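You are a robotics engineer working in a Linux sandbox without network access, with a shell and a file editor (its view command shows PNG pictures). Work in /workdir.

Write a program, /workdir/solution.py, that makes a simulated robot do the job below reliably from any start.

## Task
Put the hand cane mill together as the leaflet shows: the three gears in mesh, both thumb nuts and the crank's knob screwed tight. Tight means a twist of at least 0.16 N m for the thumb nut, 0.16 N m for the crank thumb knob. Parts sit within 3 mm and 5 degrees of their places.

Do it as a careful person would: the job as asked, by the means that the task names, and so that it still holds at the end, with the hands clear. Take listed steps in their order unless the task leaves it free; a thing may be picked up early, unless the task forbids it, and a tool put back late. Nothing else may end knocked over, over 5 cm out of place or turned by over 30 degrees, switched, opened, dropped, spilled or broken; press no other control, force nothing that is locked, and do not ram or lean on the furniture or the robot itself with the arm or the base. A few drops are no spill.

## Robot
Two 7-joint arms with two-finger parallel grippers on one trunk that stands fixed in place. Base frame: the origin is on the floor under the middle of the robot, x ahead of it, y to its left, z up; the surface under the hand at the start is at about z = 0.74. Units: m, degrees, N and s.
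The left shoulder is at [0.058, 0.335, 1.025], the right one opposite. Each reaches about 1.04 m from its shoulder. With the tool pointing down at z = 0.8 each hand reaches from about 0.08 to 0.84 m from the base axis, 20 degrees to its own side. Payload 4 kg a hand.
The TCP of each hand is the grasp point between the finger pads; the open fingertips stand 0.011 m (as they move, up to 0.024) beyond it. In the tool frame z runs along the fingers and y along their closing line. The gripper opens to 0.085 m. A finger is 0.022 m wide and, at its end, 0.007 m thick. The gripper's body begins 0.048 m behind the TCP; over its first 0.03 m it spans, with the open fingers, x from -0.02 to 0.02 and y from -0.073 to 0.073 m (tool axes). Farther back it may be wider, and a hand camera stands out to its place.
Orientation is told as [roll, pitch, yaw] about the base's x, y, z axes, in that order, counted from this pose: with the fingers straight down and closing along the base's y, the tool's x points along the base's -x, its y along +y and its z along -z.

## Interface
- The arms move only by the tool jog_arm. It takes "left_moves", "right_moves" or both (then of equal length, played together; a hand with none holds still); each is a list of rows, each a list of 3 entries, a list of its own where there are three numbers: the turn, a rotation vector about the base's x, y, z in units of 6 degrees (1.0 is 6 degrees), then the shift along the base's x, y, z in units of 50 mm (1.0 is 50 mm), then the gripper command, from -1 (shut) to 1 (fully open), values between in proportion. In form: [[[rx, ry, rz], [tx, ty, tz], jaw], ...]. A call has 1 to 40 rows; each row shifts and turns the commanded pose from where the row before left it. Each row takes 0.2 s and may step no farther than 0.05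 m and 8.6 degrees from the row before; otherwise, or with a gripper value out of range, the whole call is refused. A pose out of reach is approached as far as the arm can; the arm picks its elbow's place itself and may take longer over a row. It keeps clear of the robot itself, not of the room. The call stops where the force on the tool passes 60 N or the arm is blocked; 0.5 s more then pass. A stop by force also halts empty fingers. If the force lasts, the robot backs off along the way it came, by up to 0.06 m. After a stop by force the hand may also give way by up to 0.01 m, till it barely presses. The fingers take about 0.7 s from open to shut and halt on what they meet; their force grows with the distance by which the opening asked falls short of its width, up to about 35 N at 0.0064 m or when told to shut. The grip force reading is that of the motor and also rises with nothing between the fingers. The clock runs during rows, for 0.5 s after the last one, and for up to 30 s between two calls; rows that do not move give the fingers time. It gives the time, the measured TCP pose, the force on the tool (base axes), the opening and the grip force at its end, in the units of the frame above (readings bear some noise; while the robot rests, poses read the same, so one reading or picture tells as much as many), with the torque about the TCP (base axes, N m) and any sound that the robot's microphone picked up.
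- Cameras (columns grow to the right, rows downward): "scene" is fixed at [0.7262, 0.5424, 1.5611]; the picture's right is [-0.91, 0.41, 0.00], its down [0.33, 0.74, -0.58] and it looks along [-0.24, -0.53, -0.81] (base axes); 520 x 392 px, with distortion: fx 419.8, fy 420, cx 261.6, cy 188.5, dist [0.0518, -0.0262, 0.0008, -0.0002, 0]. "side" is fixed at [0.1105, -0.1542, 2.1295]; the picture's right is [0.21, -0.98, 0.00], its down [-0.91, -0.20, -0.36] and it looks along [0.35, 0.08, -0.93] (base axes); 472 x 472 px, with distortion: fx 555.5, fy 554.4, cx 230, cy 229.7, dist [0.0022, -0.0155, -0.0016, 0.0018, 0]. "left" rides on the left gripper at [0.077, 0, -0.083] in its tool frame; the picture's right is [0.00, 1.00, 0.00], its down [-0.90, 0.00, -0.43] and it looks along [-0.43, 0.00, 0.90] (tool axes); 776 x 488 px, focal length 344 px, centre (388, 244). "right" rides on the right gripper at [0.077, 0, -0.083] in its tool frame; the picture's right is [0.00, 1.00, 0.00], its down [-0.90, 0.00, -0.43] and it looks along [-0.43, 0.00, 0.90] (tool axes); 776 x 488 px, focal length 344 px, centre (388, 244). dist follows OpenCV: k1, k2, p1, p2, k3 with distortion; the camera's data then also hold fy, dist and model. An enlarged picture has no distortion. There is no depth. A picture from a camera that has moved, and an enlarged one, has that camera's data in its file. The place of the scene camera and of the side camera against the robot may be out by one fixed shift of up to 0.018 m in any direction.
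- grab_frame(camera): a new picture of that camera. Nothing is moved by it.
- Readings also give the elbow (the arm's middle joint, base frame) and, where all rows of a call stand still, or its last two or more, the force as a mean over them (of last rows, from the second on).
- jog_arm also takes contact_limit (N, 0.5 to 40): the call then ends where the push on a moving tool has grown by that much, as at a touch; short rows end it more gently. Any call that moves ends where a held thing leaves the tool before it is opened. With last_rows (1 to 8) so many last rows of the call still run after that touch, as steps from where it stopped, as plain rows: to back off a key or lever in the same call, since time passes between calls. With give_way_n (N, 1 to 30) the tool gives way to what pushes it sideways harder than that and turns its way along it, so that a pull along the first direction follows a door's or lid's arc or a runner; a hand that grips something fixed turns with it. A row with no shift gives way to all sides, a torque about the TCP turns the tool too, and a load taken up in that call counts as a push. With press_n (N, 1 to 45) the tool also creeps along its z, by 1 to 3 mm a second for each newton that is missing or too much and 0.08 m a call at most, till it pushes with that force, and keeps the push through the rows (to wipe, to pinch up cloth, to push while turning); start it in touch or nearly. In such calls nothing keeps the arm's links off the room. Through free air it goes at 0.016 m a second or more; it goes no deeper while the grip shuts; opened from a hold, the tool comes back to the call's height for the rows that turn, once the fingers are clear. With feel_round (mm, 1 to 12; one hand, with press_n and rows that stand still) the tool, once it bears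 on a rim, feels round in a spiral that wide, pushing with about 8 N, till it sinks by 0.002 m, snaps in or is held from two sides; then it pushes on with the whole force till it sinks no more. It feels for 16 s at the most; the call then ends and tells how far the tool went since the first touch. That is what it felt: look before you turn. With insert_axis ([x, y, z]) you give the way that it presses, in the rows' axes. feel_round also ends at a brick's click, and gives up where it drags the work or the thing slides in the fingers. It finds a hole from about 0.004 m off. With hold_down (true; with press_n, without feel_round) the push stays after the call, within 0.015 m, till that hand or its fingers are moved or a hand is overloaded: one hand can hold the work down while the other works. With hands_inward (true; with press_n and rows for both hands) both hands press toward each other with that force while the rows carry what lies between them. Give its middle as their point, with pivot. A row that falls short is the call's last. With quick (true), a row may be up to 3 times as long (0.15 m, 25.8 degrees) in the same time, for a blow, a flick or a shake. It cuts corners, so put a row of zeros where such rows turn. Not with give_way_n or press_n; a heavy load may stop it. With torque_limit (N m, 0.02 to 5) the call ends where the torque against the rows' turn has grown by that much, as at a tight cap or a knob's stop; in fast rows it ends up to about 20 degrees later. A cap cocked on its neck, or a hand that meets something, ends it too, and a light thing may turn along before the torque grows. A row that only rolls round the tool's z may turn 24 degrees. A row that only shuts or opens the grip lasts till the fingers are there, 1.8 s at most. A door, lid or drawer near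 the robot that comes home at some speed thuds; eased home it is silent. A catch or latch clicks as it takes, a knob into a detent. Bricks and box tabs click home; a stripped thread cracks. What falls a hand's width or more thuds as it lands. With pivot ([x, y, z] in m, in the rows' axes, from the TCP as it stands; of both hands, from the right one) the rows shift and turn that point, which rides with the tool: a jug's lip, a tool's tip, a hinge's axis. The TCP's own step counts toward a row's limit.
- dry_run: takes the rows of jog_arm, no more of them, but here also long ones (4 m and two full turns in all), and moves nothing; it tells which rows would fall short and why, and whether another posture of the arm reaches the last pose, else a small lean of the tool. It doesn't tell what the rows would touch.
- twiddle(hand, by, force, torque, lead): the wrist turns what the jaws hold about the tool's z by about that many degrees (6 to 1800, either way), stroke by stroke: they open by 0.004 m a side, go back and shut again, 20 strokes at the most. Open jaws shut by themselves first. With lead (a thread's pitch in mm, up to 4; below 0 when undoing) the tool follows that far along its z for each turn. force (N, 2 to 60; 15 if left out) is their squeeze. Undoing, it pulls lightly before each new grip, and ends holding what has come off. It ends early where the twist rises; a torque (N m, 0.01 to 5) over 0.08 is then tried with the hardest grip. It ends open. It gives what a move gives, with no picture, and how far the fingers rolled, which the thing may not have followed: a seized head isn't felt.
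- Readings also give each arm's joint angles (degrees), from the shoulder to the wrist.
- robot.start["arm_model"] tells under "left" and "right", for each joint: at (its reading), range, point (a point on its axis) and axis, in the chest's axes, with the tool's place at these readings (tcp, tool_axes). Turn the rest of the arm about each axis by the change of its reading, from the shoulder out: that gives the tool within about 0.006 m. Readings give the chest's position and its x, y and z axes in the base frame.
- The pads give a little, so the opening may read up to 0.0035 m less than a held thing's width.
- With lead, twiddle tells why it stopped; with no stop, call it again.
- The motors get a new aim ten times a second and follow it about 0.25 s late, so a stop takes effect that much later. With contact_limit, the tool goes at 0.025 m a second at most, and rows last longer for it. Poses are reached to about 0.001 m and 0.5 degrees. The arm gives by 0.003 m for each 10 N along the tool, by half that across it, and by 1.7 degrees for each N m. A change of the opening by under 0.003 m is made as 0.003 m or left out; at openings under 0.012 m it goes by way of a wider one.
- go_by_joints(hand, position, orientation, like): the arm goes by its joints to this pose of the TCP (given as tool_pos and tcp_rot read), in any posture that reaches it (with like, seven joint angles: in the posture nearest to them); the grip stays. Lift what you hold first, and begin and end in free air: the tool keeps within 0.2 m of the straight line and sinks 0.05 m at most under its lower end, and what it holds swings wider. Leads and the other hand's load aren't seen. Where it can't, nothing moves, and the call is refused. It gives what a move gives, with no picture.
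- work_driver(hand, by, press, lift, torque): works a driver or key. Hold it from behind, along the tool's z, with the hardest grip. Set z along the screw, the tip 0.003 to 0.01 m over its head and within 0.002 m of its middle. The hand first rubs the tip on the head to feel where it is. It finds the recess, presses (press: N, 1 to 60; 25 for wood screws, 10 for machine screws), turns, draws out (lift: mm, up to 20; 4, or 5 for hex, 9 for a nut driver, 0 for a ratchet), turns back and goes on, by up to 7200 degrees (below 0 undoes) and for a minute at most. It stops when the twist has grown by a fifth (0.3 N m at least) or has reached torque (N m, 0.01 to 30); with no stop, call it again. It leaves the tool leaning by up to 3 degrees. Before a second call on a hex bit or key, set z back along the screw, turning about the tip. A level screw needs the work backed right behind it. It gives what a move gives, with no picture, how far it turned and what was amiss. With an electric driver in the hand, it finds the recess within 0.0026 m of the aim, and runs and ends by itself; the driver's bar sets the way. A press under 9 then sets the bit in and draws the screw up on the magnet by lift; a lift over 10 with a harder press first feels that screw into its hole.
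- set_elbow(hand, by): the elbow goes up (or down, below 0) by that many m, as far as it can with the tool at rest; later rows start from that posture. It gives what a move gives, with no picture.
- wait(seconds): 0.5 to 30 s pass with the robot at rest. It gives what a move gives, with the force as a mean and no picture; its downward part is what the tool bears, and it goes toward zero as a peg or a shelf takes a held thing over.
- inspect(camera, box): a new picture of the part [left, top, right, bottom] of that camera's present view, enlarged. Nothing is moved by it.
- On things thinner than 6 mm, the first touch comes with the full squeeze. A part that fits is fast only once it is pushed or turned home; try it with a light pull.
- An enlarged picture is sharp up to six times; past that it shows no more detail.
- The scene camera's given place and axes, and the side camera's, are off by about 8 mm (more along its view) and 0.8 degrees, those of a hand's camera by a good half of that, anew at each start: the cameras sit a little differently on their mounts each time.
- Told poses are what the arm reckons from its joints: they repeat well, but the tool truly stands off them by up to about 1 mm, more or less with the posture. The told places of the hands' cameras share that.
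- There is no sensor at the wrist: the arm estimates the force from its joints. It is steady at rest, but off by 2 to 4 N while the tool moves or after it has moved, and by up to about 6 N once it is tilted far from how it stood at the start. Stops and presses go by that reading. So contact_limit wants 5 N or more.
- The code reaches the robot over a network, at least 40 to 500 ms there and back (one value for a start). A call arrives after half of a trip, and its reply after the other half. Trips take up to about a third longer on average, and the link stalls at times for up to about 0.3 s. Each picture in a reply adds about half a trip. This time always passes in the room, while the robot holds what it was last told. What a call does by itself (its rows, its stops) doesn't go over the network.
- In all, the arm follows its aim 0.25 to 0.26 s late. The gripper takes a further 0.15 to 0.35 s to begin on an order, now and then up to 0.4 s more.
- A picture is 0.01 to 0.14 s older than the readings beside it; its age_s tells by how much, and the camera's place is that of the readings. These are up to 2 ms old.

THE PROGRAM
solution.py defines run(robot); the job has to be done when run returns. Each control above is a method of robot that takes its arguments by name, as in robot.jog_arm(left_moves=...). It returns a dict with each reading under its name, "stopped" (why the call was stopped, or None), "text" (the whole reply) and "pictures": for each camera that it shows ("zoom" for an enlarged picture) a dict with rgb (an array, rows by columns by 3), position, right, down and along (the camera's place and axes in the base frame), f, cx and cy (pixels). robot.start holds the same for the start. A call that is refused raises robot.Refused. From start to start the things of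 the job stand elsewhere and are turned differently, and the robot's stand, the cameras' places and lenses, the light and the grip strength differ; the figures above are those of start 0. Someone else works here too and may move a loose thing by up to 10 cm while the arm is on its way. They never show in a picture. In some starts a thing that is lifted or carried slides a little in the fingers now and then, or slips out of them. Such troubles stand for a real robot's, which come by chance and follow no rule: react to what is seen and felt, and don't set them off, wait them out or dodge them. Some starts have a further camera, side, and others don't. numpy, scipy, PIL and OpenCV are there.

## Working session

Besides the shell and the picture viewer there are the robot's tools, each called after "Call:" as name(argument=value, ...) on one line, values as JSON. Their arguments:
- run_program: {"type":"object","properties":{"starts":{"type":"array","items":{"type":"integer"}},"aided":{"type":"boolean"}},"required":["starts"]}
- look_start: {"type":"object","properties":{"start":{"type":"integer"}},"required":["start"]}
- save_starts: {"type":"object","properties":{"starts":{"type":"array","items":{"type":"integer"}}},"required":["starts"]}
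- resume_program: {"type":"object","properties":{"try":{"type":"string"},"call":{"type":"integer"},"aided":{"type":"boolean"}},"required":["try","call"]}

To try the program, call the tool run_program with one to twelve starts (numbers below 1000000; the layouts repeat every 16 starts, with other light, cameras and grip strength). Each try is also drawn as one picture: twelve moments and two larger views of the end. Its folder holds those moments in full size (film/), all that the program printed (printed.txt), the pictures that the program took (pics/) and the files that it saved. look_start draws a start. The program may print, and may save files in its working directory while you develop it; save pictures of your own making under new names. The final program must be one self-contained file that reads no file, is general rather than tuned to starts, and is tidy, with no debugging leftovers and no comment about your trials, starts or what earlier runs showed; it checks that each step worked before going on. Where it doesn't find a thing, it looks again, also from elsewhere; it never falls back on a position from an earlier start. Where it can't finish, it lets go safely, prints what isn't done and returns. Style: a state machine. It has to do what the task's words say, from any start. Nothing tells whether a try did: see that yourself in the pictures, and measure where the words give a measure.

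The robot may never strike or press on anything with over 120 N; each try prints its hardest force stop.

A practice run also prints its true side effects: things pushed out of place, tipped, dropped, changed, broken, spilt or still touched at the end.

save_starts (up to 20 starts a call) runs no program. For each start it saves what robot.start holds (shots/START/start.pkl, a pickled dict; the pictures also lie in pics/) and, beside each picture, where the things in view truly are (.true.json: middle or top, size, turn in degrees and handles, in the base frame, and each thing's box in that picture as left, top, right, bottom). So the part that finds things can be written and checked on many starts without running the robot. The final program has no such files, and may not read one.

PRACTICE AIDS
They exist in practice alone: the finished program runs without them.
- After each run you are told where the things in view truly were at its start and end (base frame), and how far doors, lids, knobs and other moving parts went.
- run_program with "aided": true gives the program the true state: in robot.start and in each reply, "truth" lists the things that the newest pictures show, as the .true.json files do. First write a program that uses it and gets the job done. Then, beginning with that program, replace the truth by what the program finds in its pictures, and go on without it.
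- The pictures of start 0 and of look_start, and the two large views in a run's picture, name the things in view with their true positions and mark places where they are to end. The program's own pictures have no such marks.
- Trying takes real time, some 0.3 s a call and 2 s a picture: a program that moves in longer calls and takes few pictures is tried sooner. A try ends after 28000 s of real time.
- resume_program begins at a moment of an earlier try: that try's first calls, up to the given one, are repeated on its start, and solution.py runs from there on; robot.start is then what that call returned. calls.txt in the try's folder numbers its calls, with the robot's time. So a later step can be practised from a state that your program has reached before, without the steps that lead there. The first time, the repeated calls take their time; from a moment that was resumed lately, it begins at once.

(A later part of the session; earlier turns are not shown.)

Call:
run_program(starts=[160,161,162,164,165,166,168,170,171,173,175], aided=true)

```text
start 160: the program ran to its end; ended at 2622 s after 1170 calls; force stops 0; side effects: none; picture: runs/025_start160/film.png
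truly, at the start (base frame, m): bronze bush middle [0.491, 0.281, 0.75], turned 171.0 degrees; long roller middle [0.831, 0.286, 0.807], turned 102.0 degrees; brass gear middle [0.446, -0.266, 0.751], turned 167.0 degrees; bronze bush middle [0.536, 0.225, 0.758], turned 165.0 degrees; short roller middle [0.722, 0.149, 0.803], turned -92.0 degrees; brass gear middle [0.413, -0.378, 0.751], turned -175.0 degrees; bronze bush middle [0.589, 0.093, 0.758], turned 178.0 degrees; short roller middle [0.73, 0.084, 0.803], turned -178.0 degrees; brass gear middle [0.563, -0.481, 0.759], turned -90.0 degrees; cane guide middle [0.668, 0.07, 0.779], turned -90.0 degrees; mill bridge middle [0.768, -0.395, 0.761], turned -90.0 degrees; spacer sleeve middle [0.779, 0.166, 0.783], turned -54.0 degrees; spacer sleeve middle [0.651, 0.131, 0.783], turned -176.0 degrees; mill crank middle [0.663, -0.349, 0.776], turned -90.0 degrees; thumb nut middle [0.526, 0.102, 0.755], turned 97.0 degrees; thumb nut middle [0.551, -0.291, 0.755], turned 53.0 degrees
truly, at the end (base frame, m): bronze bush middle [0.697, -0.129, 0.768], turned -168.0 degrees; long roller middle [0.697, -0.13, 0.829], turned 42.0 degrees; brass gear middle [0.662, -0.161, 0.863], turned 91.0 degrees; bronze bush middle [0.661, -0.099, 0.768], turned 136.0 degrees; short roller middle [0.661, -0.16, 0.817], turned -179.0 degrees; brass gear middle [0.661, -0.099, 0.863], turned -74.0 degrees; bronze bush middle [0.661, -0.16, 0.768], turned 143.0 degrees; short roller middle [0.661, -0.099, 0.817], turned -161.0 degrees; brass gear middle [0.697, -0.129, 0.863], turned 129.0 degrees; cane guide middle [0.709, -0.08, 0.801], turned 140.0 degrees; mill bridge middle [0.679, -0.13, 0.845], turned -90.0 degrees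; spacer sleeve middle [0.679, -0.212, 0.805], turned -9.0 degrees; spacer sleeve middle [0.679, -0.047, 0.805], turned 19.0 degrees; mill crank middle [0.623, -0.349, 0.76], turned -92.0 degrees; thumb nut middle [0.678, -0.212, 0.857], turned -59.0 degrees; thumb nut middle [0.678, -0.048, 0.857], turned -58.0 degrees
carry: the cane guide has shifted in the fingers
DROP 1 CARRY
carry: the right arm was stopped: the held thing left the tool
DROP 3 CARRY
carry: the right arm was stopped: the held thing left the tool
carry: the right arm was stopped: stopped in row 5 (right hand): the held thing left the tool; the commanded pose is now the measured one
DROP 12 AIM
aim: the right arm was stopped: the held thing left the tool
DROP 13 CARRY
carry: the right arm was stopped: the held thing left the tool
DROP 14 CARRY
carry: the right arm was stopped: the held thing left the tool
aim: the brass gear has shifted in the fingers
carry: the right arm was stopped: stopped in row 6 (right hand): the held thing left the tool; the commanded pose is now the measured one
carry: the right arm was stopped: stopped in row 5 (right hand): the held thing left the tool; the commanded pose is now the measured one
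choose: no grip is found for the mill crank
choose: no grip is found for the mill crank
examine: the mill crank is not where it was
examine: the mill crank is not where it was
choose: no grip is found for the mill crank
examine: the mill crank is not where it was
choose: no grip is found for the mill crank
choose: no grip is found for the mill crank
choose: no grip is found for the mill crank
choose: no grip is found for the mill crank
choose: no grip is found for the mill crank
not done: the mill crank is not fitted
not done: the crank thumb knob is not fitted

start 161: the program ran to its end; ended at 1980 s after 826 calls; force stops 0; side effects: none; picture: runs/025_start161/film.png
truly, at the start (base frame, m): bronze bush middle [0.626, 0.191, 0.758], turned 8.0 degrees; long roller middle [0.888, 0.269, 0.807], turned 136.0 degrees; brass gear middle [0.433, -0.316, 0.751], turned 162.0 degrees; bronze bush middle [0.542, 0.147, 0.75], turned -164.0 degrees; short roller middle [0.722, 0.138, 0.803], turned -106.0 degrees; brass gear middle [0.605, -0.369, 0.759], turned 55.0 degrees; bronze bush middle [0.521, -0.091, 0.75], turned -15.0 degrees; short roller middle [0.84, 0.012, 0.803], turned 94.0 degrees; brass gear middle [0.676, -0.516, 0.759], turned 7.0 degrees; cane guide middle [0.718, 0.07, 0.779], turned -90.0 degrees; mill bridge middle [0.818, -0.395, 0.761], turned -90.0 degrees; spacer sleeve middle [0.738, 0.262, 0.783], turned -73.0 degrees; spacer sleeve middle [0.696, 0.248, 0.783], turned -4.0 degrees; mill crank middle [0.707, -0.329, 0.776], turned -77.0 degrees; thumb nut middle [0.445, -0.24, 0.747], turned 63.0 degrees; thumb nut middle [0.547, 0.001, 0.749], turned -172.0 degrees
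truly, at the end (base frame, m): bronze bush middle [0.711, -0.098, 0.768], turned -14.0 degrees; long roller middle [0.747, -0.129, 0.829], turned 86.0 degrees; brass gear middle [0.711, -0.16, 0.863], turned -174.0 degrees; bronze bush middle [0.711, -0.16, 0.768], turned 176.0 degrees; short roller middle [0.711, -0.16, 0.817], turned -172.0 degrees; brass gear middle [0.711, -0.098, 0.863], turned 22.0 degrees; bronze bush middle [0.747, -0.129, 0.768], turned 112.0 degrees; short roller middle [0.711, -0.098, 0.817], turned 27.0 degrees; brass gear middle [0.747, -0.129, 0.863], turned 0.0 degrees; cane guide middle [0.76, -0.08, 0.801], turned 140.0 degrees; mill bridge middle [0.729, -0.129, 0.845], turned -90.0 degrees; spacer sleeve middle [0.729, -0.212, 0.805], turned -45.0 degrees; spacer sleeve middle [0.729, -0.047, 0.805], turned 23.0 degrees; mill crank middle [0.747, -0.134, 0.902], turned -89.0 degrees; thumb nut middle [0.729, -0.212, 0.857], turned -75.0 degrees; thumb nut middle [0.729, -0.048, 0.857], turned -48.0 degrees
take: the left arm finds no way there
take: the left arm finds no way there
carry: the left arm finds no way there
DROP 7 CARRY
carry: the right arm was stopped: the held thing left the tool

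start 162: the program ran to its end; ended at 1376 s after 622 calls; force stops 3, the hardest at 64 N; side effects: none; picture: runs/025_start162/film.png
truly, at the start (base frame, m): bronze bush middle [0.442, 0.18, 0.75], turned 113.0 degrees; long roller middle [0.601, 0.083, 0.77], turned 99.0 degrees; brass gear middle [0.388, -0.333, 0.751], turned 14.0 degrees; bronze bush middle [0.357, 0.081, 0.75], turned 107.0 degrees; short roller middle [0.674, 0.198, 0.803], turned -90.0 degrees; brass gear middle [0.489, -0.451, 0.759], turned 162.0 degrees; bronze bush middle [0.488, 0.006, 0.758], turned -136.0 degrees; short roller middle [0.745, -0.234, 0.803], turned -138.0 degrees; brass gear middle [0.545, -0.546, 0.759], turned -95.0 degrees; cane guide middle [0.618, 0.02, 0.779], turned -90.0 degrees; mill bridge middle [0.718, -0.445, 0.761], turned -90.0 degrees; spacer sleeve middle [0.58, 0.207, 0.783], turned 155.0 degrees; spacer sleeve middle [0.628, 0.209, 0.783], turned -71.0 degrees; mill crank middle [0.613, -0.399, 0.776], turned -90.0 degrees; thumb nut middle [0.441, -0.111, 0.747], turned -96.0 degrees; thumb nut middle [0.438, -0.187, 0.747], turned -140.0 degrees
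truly, at the end (base frame, m): bronze bush middle [0.611, -0.148, 0.768], turned 84.0 degrees; long roller middle [0.282, -0.072, 0.762], turned -25.0 degrees; brass gear middle [0.388, -0.333, 0.751], turned 14.0 degrees; bronze bush middle [0.647, -0.179, 0.769], turned -4.0 degrees; short roller middle [0.611, -0.148, 0.817], turned -120.0 degrees; brass gear middle [0.49, -0.451, 0.759], turned 162.0 degrees; bronze bush middle [0.611, -0.21, 0.768], turned 161.0 degrees; short roller middle [0.611, -0.21, 0.817], turned -134.0 degrees; brass gear middle [0.546, -0.546, 0.759], turned -95.0 degrees; cane guide middle [0.582, -0.097, 0.775], turned -92.0 degrees; mill bridge middle [0.719, -0.445, 0.761], turned -90.0 degrees; spacer sleeve middle [0.581, 0.207, 0.783], turned 155.0 degrees; spacer sleeve middle [0.629, 0.209, 0.783], turned -71.0 degrees; mill crank middle [0.614, -0.399, 0.776], turned -90.0 degrees; thumb nut middle [0.441, -0.111, 0.747], turned -96.0 degrees; thumb nut middle [0.438, -0.187, 0.747], turned -140.0 degrees
DROP 1 CARRY
carry: the right arm was stopped: the held thing left the tool
take: the long roller is not between the fingers
DROP 6 CARRY
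carry: the right arm was stopped: the held thing left the tool
check: the long roller is not in its place
pass: the long roller is not between the fingers
pass: the long roller is not between the fingers
pass: the long roller is not between the fingers
pass: the long roller is not between the fingers
insert: the right arm was stopped: stopped in row 4 (right hand): the force on the tool passed its limit at 63 N (the readings are from after the stop); the commanded pose is now the measured one
aim: the long roller has shifted in the fingers
insert: the right arm was stopped: stopped in row 4 (right hand): the force on the tool passed its limit at 64 N (the readings are from after the stop); the commanded pose is now the measured one
insert: the right arm was stopped: stopped in row 4 (right hand): the force on the tool passed its limit at 64 N (the readings are from after the stop); the commanded pose is now the measured one
not done: the long roller is not fitted
not done: the spacer sleeve is not fitted
not done: the spacer sleeve is not fitted
not done: the mill bridge is not fitted
not done: the thumb nut is not fitted
not done: the thumb nut is not fitted
not done: the brass gear is not fitted
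not done: the brass gear is not fitted
not done: the brass gear is not fitted
not done: the mill crank is not fitted
not done: the crank thumb knob is not fitted

start 164: the program ran to its end; ended at 824 s after 444 calls; force stops 0; side effects: none; picture: runs/025_start164/film.png
truly, at the start (base frame, m): bronze bush middle [0.337, 0.132, 0.75], turned 36.0 degrees; long roller middle [0.661, 0.083, 0.815], turned -108.0 degrees; brass gear middle [0.477, -0.21, 0.759], turned -15.0 degrees; bronze bush middle [0.393, 0.118, 0.75], turned -69.0 degrees; short roller middle [0.791, 0.208, 0.795], turned -32.0 degrees; brass gear middle [0.417, -0.417, 0.751], turned 158.0 degrees; bronze bush middle [0.507, -0.041, 0.758], turned 92.0 degrees; short roller middle [0.718, 0.0, 0.804], turned -90.0 degrees; brass gear middle [0.536, -0.523, 0.759], turned 155.0 degrees; cane guide middle [0.618, 0.02, 0.779], turned -90.0 degrees; mill bridge middle [0.718, -0.445, 0.761], turned -90.0 degrees; spacer sleeve middle [0.601, 0.184, 0.783], turned 77.0 degrees; spacer sleeve middle [0.582, 0.105, 0.783], turned 57.0 degrees; mill crank middle [0.586, -0.394, 0.776], turned -16.0 degrees; thumb nut middle [0.374, -0.068, 0.747], turned -178.0 degrees; thumb nut middle [0.495, 0.032, 0.755], turned -11.0 degrees
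truly, at the end (base frame, m): bronze bush middle [0.648, -0.178, 0.768], turned 14.0 degrees; long roller middle [0.662, 0.084, 0.815], turned -108.0 degrees; brass gear middle [0.478, -0.209, 0.759], turned -15.0 degrees; bronze bush middle [0.612, -0.21, 0.768], turned -72.0 degrees; short roller middle [0.327, 0.089, 0.795], turned 0.0 degrees; brass gear middle [0.417, -0.417, 0.751], turned 158.0 degrees; bronze bush middle [0.612, -0.147, 0.768], turned 76.0 degrees; short roller middle [0.655, -0.224, 0.794], turned -144.0 degrees; brass gear middle [0.537, -0.522, 0.759], turned 155.0 degrees; cane guide middle [0.661, -0.129, 0.801], turned 138.0 degrees; mill bridge middle [0.719, -0.444, 0.761], turned -90.0 degrees; spacer sleeve middle [0.602, 0.185, 0.783], turned 77.0 degrees; spacer sleeve middle [0.583, 0.106, 0.783], turned 57.0 degrees; mill crank middle [0.587, -0.394, 0.776], turned -16.0 degrees; thumb nut middle [0.374, -0.068, 0.747], turned -178.0 degrees; thumb nut middle [0.496, 0.033, 0.755], turned -11.0 degrees
DROP 4 CARRY
carry: the right arm was stopped: the held thing left the tool
check: the short roller is not in its place
insert: the left arm was stopped: stopped in row 5 (left hand): the arm was blocked; the commanded pose is now the measured one
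carry: the short roller has shifted in the fingers
carry: the short roller has shifted in the fingers
insert: the left arm was stopped: stopped in row 5 (left hand): the arm was blocked; the commanded pose is now the measured one
aim: the short roller has shifted in the fingers
aim: the short roller has shifted in the fingers
aim: the short roller has shifted in the fingers
aim: the short roller has shifted in the fingers
aim: the short roller has shifted in the fingers
not done: the short roller is not fitted
not done: the short roller is not fitted
not done: the long roller is not fitted
not done: the spacer sleeve is not fitted
not done: the spacer sleeve is not fitted
not done: the mill bridge is not fitted
not done: the thumb nut is not fitted
not done: the thumb nut is not fitted
not done: the brass gear is not fitted
not done: the brass gear is not fitted
not done: the brass gear is not fitted
not done: the mill crank is not fitted
not done: the crank thumb knob is not fitted

start 165: the program ran to its end; ended at 2593 s after 1081 calls; force stops 0; side effects: cm gear2 is still touched; picture: runs/025_start165/film.png
truly, at the start (base frame, m): bronze bush middle [0.412, 0.169, 0.75], turned 175.0 degrees; long roller middle [0.788, 0.083, 0.807], turned -28.0 degrees; brass gear middle [0.394, -0.051, 0.751], turned 168.0 degrees; bronze bush middle [0.479, 0.1, 0.758], turned 167.0 degrees; short roller middle [0.65, 0.238, 0.795], turned 20.0 degrees; brass gear middle [0.489, -0.455, 0.759], turned -57.0 degrees; bronze bush middle [0.424, -0.195, 0.75], turned 62.0 degrees; short roller middle [0.745, -0.25, 0.803], turned 49.0 degrees; brass gear middle [0.541, -0.553, 0.759], turned 16.0 degrees; cane guide middle [0.618, 0.02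, 0.779], turned -90.0 degrees; mill bridge middle [0.718, -0.445, 0.761], turned -90.0 degrees; spacer sleeve middle [0.774, 0.143, 0.783], turned -155.0 degrees; spacer sleeve middle [0.709, 0.194, 0.783], turned 177.0 degrees; mill crank middle [0.613, -0.399, 0.776], turned -90.0 degrees; thumb nut middle [0.533, -0.008, 0.755], turned 30.0 degrees; thumb nut middle [0.388, 0.011, 0.747], turned -88.0 degrees
truly, at the end (base frame, m): bronze bush middle [0.647, -0.179, 0.768], turned 92.0 degrees; long roller middle [0.647, -0.179, 0.829], turned -3.0 degrees; brass gear middle [0.611, -0.148, 0.863], turned 115.0 degrees; bronze bush middle [0.611, -0.21, 0.768], turned 165.0 degrees; short roller middle [0.611, -0.148, 0.817], turned 22.0 degrees; brass gear middle [0.647, -0.179, 0.863], turned 0.0 degrees; bronze bush middle [0.61, -0.148, 0.768], turned 46.0 degrees; short roller middle [0.611, -0.21, 0.817], turned 61.0 degrees; brass gear middle [0.184, -0.15, 0.75], turned 103.0 degrees; cane guide middle [0.66, -0.13, 0.801], turned 138.0 degrees; mill bridge middle [0.629, -0.179, 0.845], turned -90.0 degrees; spacer sleeve middle [0.629, -0.098, 0.805], turned -178.0 degrees; spacer sleeve middle [0.628, -0.262, 0.805], turned -166.0 degrees; mill crank middle [0.613, -0.399, 0.776], turned -90.0 degrees; thumb nut middle [0.629, -0.098, 0.857], turned -119.0 degrees; thumb nut middle [0.629, -0.262, 0.857], turned 123.0 degrees
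DROP 0 CARRY
carry: the right arm was stopped: the held thing left the tool
examine: the long roller was taken for another roller
DROP 4 CARRY
carry: the right arm was stopped: the held thing left the tool
DROP 6 CARRY
carry: the left arm was stopped: the held thing left the tool
DROP 9 CARRY
carry: the right arm was stopped: the held thing left the tool
DROP 10 CARRY
carry: the right arm was stopped: the held thing left the tool
check: the thumb nut is not home
DROP 13 AIM
aim: the right arm was stopped: the held thing left the tool
check: the brass gear is not in its place
examine: the brass gear is not where it was
choose: no grip is found for the brass gear
examine: the brass gear is not where it was
examine: no grip is found for the brass gear
choose: no grip is found for the brass gear
examine: the brass gear is not where it was
examine: the brass gear is not where it was
examine: the brass gear is not where it was
examine: the brass gear is not where it was
examine: the brass gear is not where it was
examine: the brass gear is not where it was
examine: the brass gear is not where it was
examine: the brass gear is not where it was
not done: the brass gear is not fitted
not done: the mill crank is not fitted
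not done: the crank thumb knob is not fitted

start 166: the program ran to its end; ended at 3179 s after 1488 calls; force stops 0; side effects: cm gear2 is still touched; cm bridge was dropped, not set down; cm gear1 was dropped, not set down; cm roller2 was dropped, not set down; cm gear2 was dropped, not set down; picture: runs/025_start166/film.png
truly, at the start (base frame, m): bronze bush middle [0.369, 0.107, 0.75], turned -141.0 degrees; long roller middle [0.759, 0.239, 0.807], turned -100.0 degrees; brass gear middle [0.451, -0.359, 0.757], turned 24.0 degrees; bronze bush middle [0.484, 0.116, 0.758], turned -177.0 degrees; short roller middle [0.591, 0.11, 0.803], turned 142.0 degrees; brass gear middle [0.513, -0.443, 0.759], turned -90.0 degrees; bronze bush middle [0.396, 0.022, 0.75], turned 35.0 degrees; short roller middle [0.751, 0.037, 0.803], turned -101.0 degrees; brass gear middle [0.539, -0.554, 0.759], turned -119.0 degrees; cane guide middle [0.618, 0.02, 0.779], turned -90.0 degrees; mill bridge middle [0.718, -0.445, 0.761], turned -90.0 degrees; spacer sleeve middle [0.726, 0.12, 0.783], turned -106.0 degrees; spacer sleeve middle [0.649, 0.216, 0.783], turned 65.0 degrees; mill crank middle [0.613, -0.399, 0.776], turned -90.0 degrees; thumb nut middle [0.424, -0.134, 0.747], turned -77.0 degrees; thumb nut middle [0.661, 0.057, 0.755], turned 171.0 degrees
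truly, at the end (base frame, m): bronze bush middle [0.61, -0.211, 0.768], turned -135.0 degrees; long roller middle [0.646, -0.18, 0.829], turned -93.0 degrees; brass gear middle [0.611, -0.149, 0.863], turned 114.0 degrees; bronze bush middle [0.611, -0.148, 0.768], turned 162.0 degrees; short roller middle [0.61, -0.212, 0.817], turned 134.0 degrees; brass gear middle [0.646, -0.18, 0.863], turned -90.0 degrees; bronze bush middle [0.646, -0.18, 0.768], turned 32.0 degrees; short roller middle [0.61, -0.149, 0.817], turned -62.0 degrees; brass gear middle [0.095, -0.261, 0.766], turned -144.0 degrees; cane guide middle [0.659, -0.13, 0.801], turned 140.0 degrees; mill bridge middle [0.628, -0.18, 0.845], turned -90.0 degrees; spacer sleeve middle [0.628, -0.098, 0.805], turned -127.0 degrees; spacer sleeve middle [0.628, -0.262, 0.805], turned 67.0 degrees; mill crank middle [0.613, -0.399, 0.776], turned -90.0 degrees; thumb nut middle [0.628, -0.262, 0.857], turned 134.0 degrees; thumb nut middle [0.628, -0.098, 0.857], turned 49.0 degrees
DROP 0 CARRY
carry: the right arm was stopped: the held thing left the tool
DROP 1 CARRY
carry: the right arm was stopped: the held thing left the tool
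take: the bronze bush is not between the fingers
examine: a part has been moved
DROP 5 CARRY
carry: the left arm was stopped: the held thing left the tool
pass: the left arm finds no way there
DROP 9 CARRY
carry: the right arm was stopped: the held thing left the tool
DROP 12 CARRY
carry: the right arm was stopped: the held thing left the tool
DROP 13 CARRY
carry: the right arm was stopped: the held thing left the tool
examine: the brass gear is not where it was
examine: the brass gear is not where it was
choose: no grip is found for the brass gear
examine: the brass gear is not where it was
examine: the brass gear is not where it was
examine: the brass gear is not where it was
choose: no grip is found for the brass gear
examine: the brass gear is not where it was
examine: the brass gear is not where it was
examine: the brass gear is not where it was
examine: the brass gear is not where it was
examine: the brass gear is not where it was
examine: the brass gear is not where it was
not done: the brass gear is not fitted
not done: the mill crank is not fitted
not done: the crank thumb knob is not fitted

start 168: the program ran to its end; ended at 2357 s after 1068 calls; force stops 0; side effects: none; picture: runs/025_start168/film.png
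truly, at the start (base frame, m): bronze bush middle [0.44, 0.079, 0.75], turned 84.0 degrees; long roller middle [0.686, 0.106, 0.815], turned 35.0 degrees; brass gear middle [0.421, -0.339, 0.751], turned -21.0 degrees; bronze bush middle [0.389, 0.084, 0.75], turned 70.0 degrees; short roller middle [0.606, 0.24, 0.795], turned -11.0 degrees; brass gear middle [0.549, -0.494, 0.759], turned 27.0 degrees; bronze bush middle [0.542, 0.026, 0.758], turned 89.0 degrees; short roller middle [0.681, -0.008, 0.803], turned -5.0 degrees; brass gear middle [0.377, -0.428, 0.751], turned -157.0 degrees; cane guide middle [0.618, 0.02, 0.779], turned -90.0 degrees; mill bridge middle [0.718, -0.445, 0.761], turned -90.0 degrees; spacer sleeve middle [0.797, 0.117, 0.775], turned 172.0 degrees; spacer sleeve middle [0.582, 0.119, 0.783], turned -11.0 degrees; mill crank middle [0.613, -0.399, 0.776], turned -90.0 degrees; thumb nut middle [0.47, -0.045, 0.755], turned 167.0 degrees; thumb nut middle [0.424, -0.099, 0.747], turned 111.0 degrees
truly, at the end (base frame, m): bronze bush middle [0.611, -0.148, 0.768], turned 105.0 degrees; long roller middle [0.647, -0.179, 0.829], turned -6.0 degrees; brass gear middle [0.647, -0.18, 0.863], turned -1.0 degrees; bronze bush middle [0.647, -0.179, 0.768], turned -101.0 degrees; short roller middle [0.612, -0.148, 0.817], turned -63.0 degrees; brass gear middle [0.612, -0.21, 0.863], turned 97.0 degrees; bronze bush middle [0.611, -0.21, 0.768], turned 97.0 degrees; short roller middle [0.612, -0.21, 0.817], turned 3.0 degrees; brass gear middle [0.611, -0.148, 0.863], turned -157.0 degrees; cane guide middle [0.66, -0.13, 0.801], turned -42.0 degrees; mill bridge middle [0.629, -0.179, 0.845], turned -90.0 degrees; spacer sleeve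 middle [0.629, -0.098, 0.805], turned 156.0 degrees; spacer sleeve middle [0.629, -0.262, 0.805], turned -65.0 degrees; mill crank middle [0.647, -0.184, 0.902], turned -90.0 degrees; thumb nut middle [0.629, -0.262, 0.857], turned -1.0 degrees; thumb nut middle [0.629, -0.098, 0.857], turned -32.0 degrees
DROP 0 CARRY
carry: the right arm was stopped: the held thing left the tool
check: the cane guide is not in its place
set_down: the left arm finds no way there
carry: the right arm was stopped: stopped in row 7 (right hand): the held thing left the tool; the commanded pose is now the measured one
carry: the short roller has shifted in the fingers
DROP 7 CARRY
carry: the right arm was stopped: the held thing left the tool
DROP 9 CARRY
carry: the right arm was stopped: the held thing left the tool
DROP 10 CARRY
carry: the right arm was stopped: the held thing left the tool
DROP 11 CARRY
carry: the right arm was stopped: the held thing left the tool
DROP 12 CARRY
carry: the right arm was stopped: the held thing left the tool

start 170: the program ran to its end; ended at 1497 s after 888 calls; force stops 0; side effects: none; picture: runs/025_start170/film.png
truly, at the start (base frame, m): bronze bush middle [0.361, 0.166, 0.75], turned -10.0 degrees; long roller middle [0.698, 0.29, 0.807], turned -46.0 degrees; brass gear middle [0.518, -0.057, 0.759], turned 38.0 degrees; bronze bush middle [0.595, 0.149, 0.758], turned -177.0 degrees; short roller middle [0.806, 0.216, 0.77], turned -22.0 degrees; brass gear middle [0.443, -0.388, 0.751], turned -58.0 degrees; bronze bush middle [0.436, 0.009, 0.75], turned -19.0 degrees; short roller middle [0.795, -0.028, 0.803], turned -156.0 degrees; brass gear middle [0.622, -0.445, 0.759], turned -125.0 degrees; cane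 guide middle [0.668, 0.07, 0.779], turned -90.0 degrees; mill bridge middle [0.768, -0.395, 0.761], turned -90.0 degrees; spacer sleeve middle [0.653, 0.134, 0.783], turned 106.0 degrees; spacer sleeve middle [0.847, 0.172, 0.775], turned -95.0 degrees; mill crank middle [0.643, -0.355, 0.776], turned -169.0 degrees; thumb nut middle [0.493, -0.225, 0.747], turned -51.0 degrees; thumb nut middle [0.71, 0.112, 0.755], turned -100.0 degrees
truly, at the end (base frame, m): bronze bush middle [0.66, -0.16, 0.768], turned 28.0 degrees; long roller middle [0.698, 0.29, 0.807], turned -46.0 degrees; brass gear middle [0.518, -0.057, 0.759], turned 38.0 degrees; bronze bush middle [0.686, -0.006, 0.76], turned 37.0 degrees; short roller middle [0.806, 0.216, 0.77], turned -22.0 degrees; brass gear middle [0.443, -0.388, 0.751], turned -58.0 degrees; bronze bush middle [0.66, -0.098, 0.768], turned -54.0 degrees; short roller middle [0.795, -0.028, 0.803], turned -156.0 degrees; brass gear middle [0.622, -0.445, 0.759], turned -125.0 degrees; cane guide middle [0.709, -0.08, 0.801], turned -41.0 degrees; mill bridge middle [0.768, -0.395, 0.761], turned -90.0 degrees; spacer sleeve middle [0.653, 0.134, 0.783], turned 106.0 degrees; spacer sleeve middle [0.847, 0.172, 0.775], turned -95.0 degrees; mill crank middle [0.643, -0.354, 0.776], turned -169.0 degrees; thumb nut middle [0.493, -0.225, 0.747], turned -51.0 degrees; thumb nut middle [0.71, 0.112, 0.755], turned -100.0 degrees
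DROP 0 CARRY
carry: the left arm was stopped: the held thing left the tool
take: the cane guide is not between the fingers
pass: the right arm was stopped: stopped in row 6 (right hand): the held thing left the tool; the commanded pose is now the measured one
pass: the right arm was stopped: stopped in row 13 (right hand): the held thing left the tool; the commanded pose is now the measured one
DROP 1 CARRY
carry: the right arm was stopped: the held thing left the tool
check: the bronze bush is not in its place
take: the bronze bush is not between the fingers
examine: the bronze bush is not where it was
DROP 3 CARRY
carry: the right arm was stopped: the held thing left the tool
choose: no grip is found for the bronze bush
choose: no grip is found for the bronze bush
examine: the bronze bush is not where it was
examine: the bronze bush is not where it was
choose: no grip is found for the bronze bush
examine: the bronze bush is not where it was
examine: the bronze bush is not where it was
choose: no grip is found for the bronze bush
examine: the bronze bush is not where it was
examine: the bronze bush is not where it was
examine: the left camera finds no place to look from
examine: the left camera finds no place to look from
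not done: the bronze bush is not fitted
not done: the short roller is not fitted
not done: the short roller is not fitted
not done: the long roller is not fitted
not done: the spacer sleeve is not fitted
not done: the spacer sleeve is not fitted
not done: the mill bridge is not fitted
not done: the thumb nut is not fitted
not done: the thumb nut is not fitted
not done: the brass gear is not fitted
not done: the brass gear is not fitted
not done: the brass gear is not fitted
not done: the mill crank is not fitted
not done: the crank thumb knob is not fitted

start 171: the program ran to its end; ended at 1781 s after 996 calls; force stops 0; side effects: none; picture: runs/025_start171/film.png
truly, at the start (base frame, m): bronze bush middle [0.46, 0.197, 0.758], turned 11.0 degrees; long roller middle [0.717, 0.125, 0.815], turned 105.0 degrees; brass gear middle [0.537, -0.344, 0.759], turned 115.0 degrees; bronze bush middle [0.541, 0.211, 0.758], turned 27.0 degrees; short roller middle [0.731, 0.277, 0.762], turned -7.0 degrees; brass gear middle [0.447, -0.442, 0.757], turned 39.0 degrees; bronze bush middle [0.448, -0.145, 0.752], turned 112.0 degrees; short roller middle [0.744, -0.049, 0.803], turned -25.0 degrees; brass gear middle [0.534, -0.459, 0.759], turned -161.0 degrees; cane guide middle [0.618, 0.02, 0.779], turned -90.0 degrees; mill bridge middle [0.718, -0.445, 0.761], turned -90.0 degrees; spacer sleeve middle [0.62, 0.199, 0.783], turned -93.0 degrees; spacer sleeve middle [0.721, 0.053, 0.783], turned -109.0 degrees; mill crank middle [0.613, -0.399, 0.776], turned -90.0 degrees; thumb nut middle [0.531, 0.001, 0.755], turned 5.0 degrees; thumb nut middle [0.464, -0.09, 0.755], turned 72.0 degrees
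truly, at the end (base frame, m): bronze bush middle [0.611, -0.211, 0.768], turned -55.0 degrees; long roller middle [0.646, -0.179, 0.829], turned 44.0 degrees; brass gear middle [0.537, -0.344, 0.759], turned 115.0 degrees; bronze bush middle [0.647, -0.179, 0.768], turned 91.0 degrees; short roller middle [0.611, -0.148, 0.817], turned -76.0 degrees; brass gear middle [0.446, -0.442, 0.757], turned 40.0 degrees; bronze bush middle [0.611, -0.148, 0.768], turned -105.0 degrees; short roller middle [0.611, -0.21, 0.817], turned -15.0 degrees; brass gear middle [0.534, -0.459, 0.759], turned -161.0 degrees; cane guide middle [0.66, -0.13, 0.801], turned 138.0 degrees; mill bridge middle [0.628, -0.18, 0.845], turned -90.0 degrees; spacer sleeve middle [0.628, -0.098, 0.805], turned -113.0 degrees; spacer sleeve middle [0.628, -0.262, 0.805], turned -109.0 degrees; mill crank middle [0.613, -0.399, 0.776], turned -90.0 degrees; thumb nut middle [0.611, -0.25, 0.857], turned 64.0 degrees; thumb nut middle [0.418, -0.181, 0.747], turned 42.0 degrees
DROP 0 CARRY
carry: the right arm was stopped: the held thing left the tool
DROP 2 CARRY
carry: the right arm was stopped: the held thing left the tool
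take: the left arm finds no way there
take: the left arm finds no way there
take: the bronze bush is not between the fingers
take: the left arm finds no way there
take: the left arm finds no way there
DROP 3 PASS
pass: the left arm was stopped: the held thing left the tool
take: the left arm finds no way there
DROP 10 CARRY
carry: the right arm was stopped: the held thing left the tool
check: the thumb nut is not in its place
not done: the thumb nut is not fitted
not done: the thumb nut is not fitted
not done: the brass gear is not fitted
not done: the brass gear is not fitted
not done: the brass gear is not fitted
not done: the mill crank is not fitted
not done: the crank thumb knob is not fitted

start 173: the program ran to its end; ended at 2606 s after 1027 calls; force stops 0; side effects: none; picture: runs/025_start173/film.png
truly, at the start (base frame, m): bronze bush middle [0.443, 0.241, 0.75], turned -89.0 degrees; long roller middle [0.868, 0.093, 0.762], turned 90.0 degrees; brass gear middle [0.426, -0.253, 0.751], turned 151.0 degrees; bronze bush middle [0.446, 0.093, 0.75], turned 111.0 degrees; short roller middle [0.669, 0.204, 0.803], turned 43.0 degrees; brass gear middle [0.466, -0.448, 0.759], turned -67.0 degrees; bronze bush middle [0.552, 0.028, 0.758], turned -146.0 degrees; short roller middle [0.832, -0.047, 0.762], turned 22.0 degrees; brass gear middle [0.538, -0.533, 0.759], turned 78.0 degrees; cane guide middle [0.618, 0.02, 0.779], turned -90.0 degrees; mill bridge middle [0.718, -0.445, 0.761], turned -90.0 degrees; spacer sleeve middle [0.792, 0.232, 0.775], turned 14.0 degrees; spacer sleeve middle [0.764, 0.151, 0.783], turned -148.0 degrees; mill crank middle [0.632, -0.393, 0.776], turned -94.0 degrees; thumb nut middle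 [0.5, -0.051, 0.755], turned 56.0 degrees; thumb nut middle [0.549, -0.348, 0.755], turned -65.0 degrees
truly, at the end (base frame, m): bronze bush middle [0.647, -0.179, 0.768], turned -98.0 degrees; long roller middle [0.648, -0.179, 0.829], turned -96.0 degrees; brass gear middle [0.647, -0.179, 0.863], turned -93.0 degrees; bronze bush middle [0.611, -0.148, 0.768], turned 76.0 degrees; short roller middle [0.611, -0.211, 0.817], turned 9.0 degrees; brass gear middle [0.612, -0.148, 0.863], turned -66.0 degrees; bronze bush middle [0.611, -0.211, 0.768], turned 148.0 degrees; short roller middle [0.612, -0.148, 0.817], turned 117.0 degrees; brass gear middle [0.611, -0.211, 0.863], turned 7.0 degrees; cane guide middle [0.66, -0.13, 0.801], turned 139.0 degrees; mill bridge middle [0.629, -0.179, 0.845], turned -90.0 degrees; spacer sleeve middle [0.629, -0.098, 0.805], turned -21.0 degrees; spacer sleeve middle [0.629, -0.261, 0.805], turned -136.0 degrees; mill crank middle [0.648, -0.183, 0.902], turned -90.0 degrees; thumb nut middle [0.629, -0.261, 0.857], turned -92.0 degrees; thumb nut middle [0.629, -0.097, 0.857], turned -128.0 degrees
DROP 7 CARRY
carry: the right arm was stopped: the held thing left the tool
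DROP 10 CARRY
carry: the right arm was stopped: the held thing left the tool
DROP 12 CARRY
carry: the right arm was stopped: the held thing left the tool
check: the brass gear is not in its place
insert: the brass gear won't go down
DROP 13 CARRY
carry: the right arm was stopped: the held thing left the tool
carry: the right arm was stopped: stopped in row 13 (right hand): the held thing left the tool; the commanded pose is now the measured one

start 175: the program ran to its end; ended at 1748 s after 845 calls; force stops 0; side effects: none; picture: runs/025_start175/film.png
truly, at the start (base frame, m): bronze bush middle [0.49, 0.216, 0.75], turned -53.0 degrees; long roller middle [0.838, 0.243, 0.807], turned 59.0 degrees; brass gear middle [0.529, -0.179, 0.759], turned 25.0 degrees; bronze bush middle [0.542, 0.226, 0.758], turned 101.0 degrees; short roller middle [0.69, 0.187, 0.803], turned -62.0 degrees; brass gear middle [0.572, -0.412, 0.759], turned 37.0 degrees; bronze bush middle [0.512, 0.14, 0.758], turned -64.0 degrees; short roller middle [0.736, 0.071, 0.803], turned 58.0 degrees; brass gear middle [0.454, -0.313, 0.751], turned -150.0 degrees; cane guide middle [0.668, 0.12, 0.779], turned -90.0 degrees; mill bridge middle [0.768, -0.345, 0.761], turned -90.0 degrees; spacer sleeve middle [0.636, 0.27, 0.783], turned -120.0 degrees; spacer sleeve middle [0.753, 0.208, 0.783], turned 126.0 degrees; mill crank middle [0.663, -0.299, 0.776], turned -90.0 degrees; thumb nut middle [0.625, 0.133, 0.755], turned 6.0 degrees; thumb nut middle [0.475, -0.08, 0.747], turned 26.0 degrees
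truly, at the end (base frame, m): bronze bush middle [0.661, -0.048, 0.768], turned -72.0 degrees; long roller middle [0.697, -0.079, 0.829], turned 60.0 degrees; brass gear middle [0.53, -0.179, 0.759], turned 25.0 degrees; bronze bush middle [0.697, -0.079, 0.768], turned 92.0 degrees; short roller middle [0.662, -0.11, 0.817], turned -75.0 degrees; brass gear middle [0.573, -0.412, 0.759], turned 37.0 degrees; bronze bush middle [0.661, -0.11, 0.768], turned -65.0 degrees; short roller middle [0.661, -0.048, 0.817], turned 60.0 degrees; brass gear middle [0.454, -0.313, 0.751], turned -150.0 degrees; cane guide middle [0.71, -0.03, 0.801], turned -40.0 degrees; mill bridge middle [0.679, -0.08, 0.845], turned -90.0 degrees; spacer sleeve middle [0.679, 0.003, 0.805], turned 122.0 degrees; spacer sleeve middle [0.679, -0.162, 0.805], turned 75.0 degrees; mill crank middle [0.664, -0.299, 0.776], turned -90.0 degrees; thumb nut middle [0.679, -0.161, 0.857], turned -120.0 degrees; thumb nut middle [0.632, -0.152, 0.777], turned 176.0 degrees
take: the bronze bush is not between the fingers
examine: the bronze bush is not where it was
DROP 2 CARRY
carry: the right arm was stopped: the held thing left the tool
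DROP 8 CARRY
carry: the left arm was stopped: the held thing left the tool
DROP 10 CARRY
carry: the right arm was stopped: the held thing left the tool
check: the thumb nut is not in its place
examine: no grip is found for the thumb nut
choose: no grip is found for the thumb nut
examine: no grip is found for the thumb nut
choose: no grip is found for the thumb nut
examine: no grip is found for the thumb nut
choose: no grip is found for the thumb nut
examine: no grip is found for the thumb nut
choose: no grip is found for the thumb nut
examine: the thumb nut is not where it was
examine: no grip is found for the thumb nut
choose: no grip is found for the thumb nut
examine: no grip is found for the thumb nut
choose: no grip is found for the thumb nut
not done: the thumb nut is not fitted
not done: the brass gear is not fitted
not done: the brass gear is not fitted
not done: the brass gear is not fitted
not done: the mill crank is not fitted
not done: the crank thumb knob is not fitted
```

```bash
cd /workdir
cat dev/lg.sh; for r in 160 162 164 165 166 170 171 175 168 173 161; do grep -H "DROP " runs/025_start$r/log.txt | cut -c15-140; done
```

```text
#!/bin/bash
# lg.sh RUN FROM TO [exclude-regex] [width]
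awk -v a=${2:-0} -v b=${3:-99999} '$1+0>=a && $1+0<=b' /workdir/runs/$1/log.txt | grep -Ev "${4:-zzzz}" | cut -c1-${5:-230} | sed -E 's/^([0-9]+) [0-9]+s/\1/'
160/log.txt:141 232s DROP bronze bush CARRY at [633.04 -65.68 857.49] base [677.92 -130.11 769.51]
160/log.txt:255 405s DROP bronze bush CARRY at [654.72 -49.52 899.13] base [677.92 -130.11 769.51]
160/log.txt:722 1622s DROP brass gear AIM at [695.93 -129.63 948.69] base [677.92 -130.11 769.51]
160/log.txt:748 1656s DROP brass gear CARRY at [637.60 -116.57 925.57] base [677.92 -130.11 769.51]
160/log.txt:817 1763s DROP brass gear CARRY at [629.18 -150.99 936.94] base [677.92 -130.11 769.51]
162/log.txt:139 288s DROP bronze bush CARRY at [416.97 11.59 874.47] base [628.38 -180.09 769.50]
162/log.txt:418 900s DROP long roller CARRY at [646.38 -180.08 963.78] base [628.38 -180.09 769.50]
164/log.txt:266 509s DROP short roller CARRY at [611.99 -206.65 927.27] base [627.55 -180.52 769.10]
165/log.txt:107 214s DROP cane guide CARRY at [638.25 -55.30 929.31] base [627.97 -179.87 770.37]
165/log.txt:327 636s DROP short roller CARRY at [737.67 -247.64 928.65] base [627.97 -179.87 770.37]
165/log.txt:423 780s DROP long roller CARRY at [645.97 -179.85 905.37] base [627.97 -179.87 770.37]
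165/log.txt:522 960s DROP mill bridge CARRY at [627.97 -179.87 961.37] base [627.97 -179.87 770.37]
165/log.txt:548 1000s DROP thumb nut CARRY at [628.09 -261.87 935.37] base [627.97 -179.87 770.37]
165/log.txt:700 1619s DROP brass gear AIM at [609.63 -148.07 895.01] base [627.97 -179.87 770.37]
166/log.txt:114 203s DROP cane guide CARRY at [633.88 -40.48 928.11] base [627.64 -180.33 769.48]
166/log.txt:180 309s DROP bronze bush CARRY at [413.93 46.17 849.50] base [627.64 -180.33 769.48]
166/log.txt:426 710s DROP short roller CARRY at [611.35 -119.88 952.68] base [627.64 -180.33 769.48]
166/log.txt:624 1064s DROP mill bridge CARRY at [712.28 -428.48 904.30] base [627.64 -180.33 769.48]
166/log.txt:786 1700s DROP brass gear CARRY at [619.20 -232.52 954.59] base [627.64 -180.33 769.48]
166/log.txt:856 1815s DROP brass gear CARRY at [593.68 -130.08 942.48] base [627.64 -180.33 769.48]
170/log.txt:102 167s DROP cane guide CARRY at [697.67 -50.07 928.02] base [677.79 -130.09 769.46]
170/log.txt:286 478s DROP bronze bush CARRY at [651.46 -151.96 849.29] base [677.79 -130.09 769.46]
170/log.txt:457 732s DROP bronze bush CARRY at [664.15 -50.66 907.48] base [677.79 -130.09 769.46]
171/log.txt:111 190s DROP cane guide CARRY at [630.27 -27.15 928.34] base [627.67 -180.41 769.59]
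171/log.txt:214 344s DROP bronze bush CARRY at [595.42 -74.43 907.48] base [627.67 -180.41 769.59]
171/log.txt:392 791s DROP bronze bush PASS at [561.17 -28.66 875.30] base [627.67 -180.41 769.59]
171/log.txt:717 1365s DROP thumb nut CARRY at [626.07 -257.99 933.57] base [627.67 -180.41 769.59]
175/log.txt:220 371s DROP bronze bush CARRY at [643.16 -23.78 834.68] base [678.16 -79.55 769.90]
175/log.txt:473 749s DROP spacer sleeve CARRY at [669.68 55.65 932.90] base [678.16 -79.55 769.90]
175/log.txt:584 937s DROP thumb nut CARRY at [674.21 -159.94 931.79] base [678.16 -79.55 769.90]
168/log.txt:115 211s DROP cane guide CARRY at [658.89 -130.75 870.98] base [627.91 -180.76 769.98]
168/log.txt:523 926s DROP spacer sleeve CARRY at [598.13 -9.94 923.14] base [627.91 -180.76 769.98]
168/log.txt:622 1085s DROP mill bridge CARRY at [627.91 -180.76 960.98] base [627.91 -180.76 769.98]
168/log.txt:688 1186s DROP thumb nut CARRY at [523.00 -117.31 894.78] base [627.91 -180.76 769.98]
168/log.txt:773 1512s DROP thumb nut CARRY at [551.40 -99.10 875.56] base [627.91 -180.76 769.98]
168/log.txt:857 1828s DROP brass gear CARRY at [573.72 -413.52 922.54] base [627.91 -180.76 769.98]
173/log.txt:386 788s DROP spacer sleeve CARRY at [752.16 123.92 929.85] base [628.53 -179.79 769.77]
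173/log.txt:517 1030s DROP thumb nut CARRY at [570.40 -325.27 890.32] base [628.53 -179.79 769.77]
173/log.txt:670 1694s DROP brass gear CARRY at [645.65 -182.56 965.33] base [628.53 -179.79 769.77]
173/log.txt:787 1957s DROP brass gear CARRY at [502.30 -352.36 836.83] base [628.53 -179.79 769.77]
161/log.txt:424 741s DROP spacer sleeve CARRY at [719.34 -91.62 947.06] base [728.08 -129.08 769.66]
```

```bash
cd /workdir; grep -n "mill crank" runs/025_start160/log.txt | cut -c1-190 | tail -n +3 | head -70
```

```text
560:883 1852s plan mill crank right cost 19.93 width 24 34 lean 0.12 at [662.74 -349.33 774.96] tilt 0.12
561:883 1852s == EXAMINE mill crank cpu 329
563:892 1861s examined mill crank 0.54 [0.87 0.00 0.99] tilt 0.48
564:892 1861s plan mill crank right cost 9.05 width 24 34 lean 0.48 at [663.61 -349.33 775.95] tilt 0.48
565:892 1861s == TAKE mill crank cpu 336
569:901 1883s == CARRY mill crank cpu 337
574:903 1885s == RECOVER mill crank cpu 337
575:907 1891s == SEEK mill crank cpu 337
576:918 1906s   search mill crank lying [0.56 0.22 0.21 0.19 0.14 0.09 0.00 0.00] cpu 342
577:918 1906s found mill crank 0.56 [663.87 -348.63 775.28] tilt 0.16
579:918 1906s plan mill crank right cost 14.51 width 24 34 lean 0.16 at [663.87 -348.63 775.28] tilt 0.16
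580:918 1906s == EXAMINE mill crank cpu 342
582:927 1920s examined mill crank 0.59 [-0.00 0.20 0.55] tilt 0.35
583:927 1920s plan mill crank right cost 9.45 width 24 34 lean 0.35 at [663.87 -348.43 775.83] tilt 0.35
584:927 1920s == TAKE mill crank cpu 344
588:936 1936s == CARRY mill crank cpu 344
592:938 1938s == RECOVER mill crank cpu 344
593:942 1944s == SEEK mill crank cpu 344
594:953 1959s   search mill crank lying [0.24 0.21 0.18 0.15 0.12 0.09 0.08 0.00] cpu 349
595:953 1959s   search mill crank leaning [0.59 0.59 0.31 0.29 0.28 0.25 0.24 0.23 0.21 0.21] cpu 366
596:953 1959s found mill crank 0.59 [622.83 -349.15 759.59] tilt 89.64
598:953 1959s TROUBLE no grip is found for the mill crank
599:953 1959s == RECOVER mill crank cpu 368
600:955 1984s == SEEK mill crank cpu 368
601:966 1999s   search mill crank lying [0.19 0.17 0.12 0.00 0.00 0.00 0.00 0.00] cpu 373
602:966 1999s   search mill crank leaning [0.39 0.39 0.24 0.23 0.23 0.19 0.17 0.12 0.00 0.00] cpu 389
603:966 1999s   search mill crank tumbled [0.40 0.39 0.39 0.39 0.39 0.24 0.23 0.23 0.23 0.20] cpu 684
604:966 1999s found mill crank 0.40 [623.09 -349.18 759.85] tilt 90.90
606:966 1999s TROUBLE no grip is found for the mill crank
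607:966 1999s == RECOVER mill crank cpu 685
608:968 2031s == SEEK mill crank cpu 685
609:978 2045s   search mill crank lying [0.31 0.30 0.22 0.20 0.13 0.00 0.00 0.00] cpu 691
610:978 2045s   search mill crank leaning [0.31 0.30 0.28 0.22 0.20 0.20 0.20 0.20 0.19 0.13] cpu 706
611:978 2045s   search mill crank tumbled [0.31 0.30 0.28 0.28 0.28 0.27 0.27 0.22 0.20 0.20] cpu 1011
612:978 2045s found mill crank 0.31 [722.48 -200.20 889.02] tilt 0.03
614:978 2045s plan mill crank right cost 19.27 width 24 34 lean 10.02 at [722.48 -200.20 889.02] tilt 0.03
615:978 2045s == EXAMINE mill crank cpu 1011
617:987 2084s examined mill crank 0.12 [-1.80 -5.44 -39.36] tilt 97.25
618:987 2084s TROUBLE the mill crank is not where it was
619:987 2084s == RECOVER mill crank cpu 1020
620:989 2095s == SEEK mill crank cpu 1020
621:1000 2107s   search mill crank lying [0.24 0.24 0.20 0.19 0.16 0.15 0.00 0.00] cpu 1025
622:1000 2107s   search mill crank leaning [0.29 0.24 0.24 0.21 0.20 0.20 0.19 0.18 0.18 0.16] cpu 1046
623:1000 2107s   search mill crank tumbled [0.31 0.29 0.24 0.24 0.21 0.20 0.20 0.20 0.19 0.18] cpu 1443
624:1000 2107s found mill crank 0.31 [633.28 -356.11 798.54] tilt 83.84
626:1000 2107s plan mill crank left cost 243.72 width 24 34 lean 69.66 at [633.28 -356.11 798.54] tilt 83.84
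627:1000 2107s == EXAMINE mill crank cpu 1445
630:1011 2154s examined mill crank 0.22 [-8.42 6.00 -31.87] tilt 84.40
631:1011 2154s TROUBLE the mill crank is not where it was
632:1011 2154s == RECOVER mill crank cpu 1449
633:1013 2161s == SEEK mill crank cpu 1449
635:1027 2185s   search mill crank lying [0.22 0.15 0.13 0.09 0.07 0.00 0.00 0.00] cpu 1454
636:1027 2185s   search mill crank leaning [0.32 0.32 0.30 0.26 0.24 0.22 0.20 0.19 0.15 0.13] cpu 1471
637:1027 2185s   search mill crank tumbled [0.32 0.32 0.32 0.32 0.32 0.30 0.26 0.24 0.22 0.20] cpu 1761
638:1027 2185s found mill crank 0.32 [622.90 -349.09 759.10] tilt 90.98
640:1027 2185s TROUBLE no grip is found for the mill crank
641:1027 2185s == RECOVER mill crank cpu 1762
642:1029 2218s == SEEK mill crank cpu 1762
643:1040 2232s   search mill crank lying [0.20 0.20 0.15 0.00 0.00 0.00 0.00 0.00] cpu 1767
644:1040 2232s   search mill crank leaning [0.29 0.26 0.24 0.23 0.21 0.20 0.20 0.16 0.15 0.00] cpu 1783
645:1040 2232s   search mill crank tumbled [0.29 0.26 0.24 0.23 0.22 0.22 0.21 0.21 0.20 0.20] cpu 2074
646:1040 2232s found mill crank 0.29 [664.61 -353.69 761.25] tilt 88.56
648:1040 2232s plan mill crank right cost 357.04 width 18 28 lean 3.10 at [664.61 -353.69 761.25] tilt 88.56
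649:1040 2232s == EXAMINE mill crank cpu 2076
651:1049 2270s examined mill crank 0.25 [1.14 3.12 5.29] tilt 79.12
652:1049 2270s TROUBLE the mill crank is not where it was
653:1049 2270s == RECOVER mill crank cpu 2080
654:1051 2276s == SEEK mill crank cpu 2080
655:1063 2291s   search mill crank lying [0.23 0.21 0.18 0.17 0.15 0.15 0.00 0.00] cpu 2086
656:1063 2291s   search mill crank leaning [0.25 0.24 0.24 0.23 0.21 0.21 0.19 0.18 0.17 0.15] cpu 2104
```

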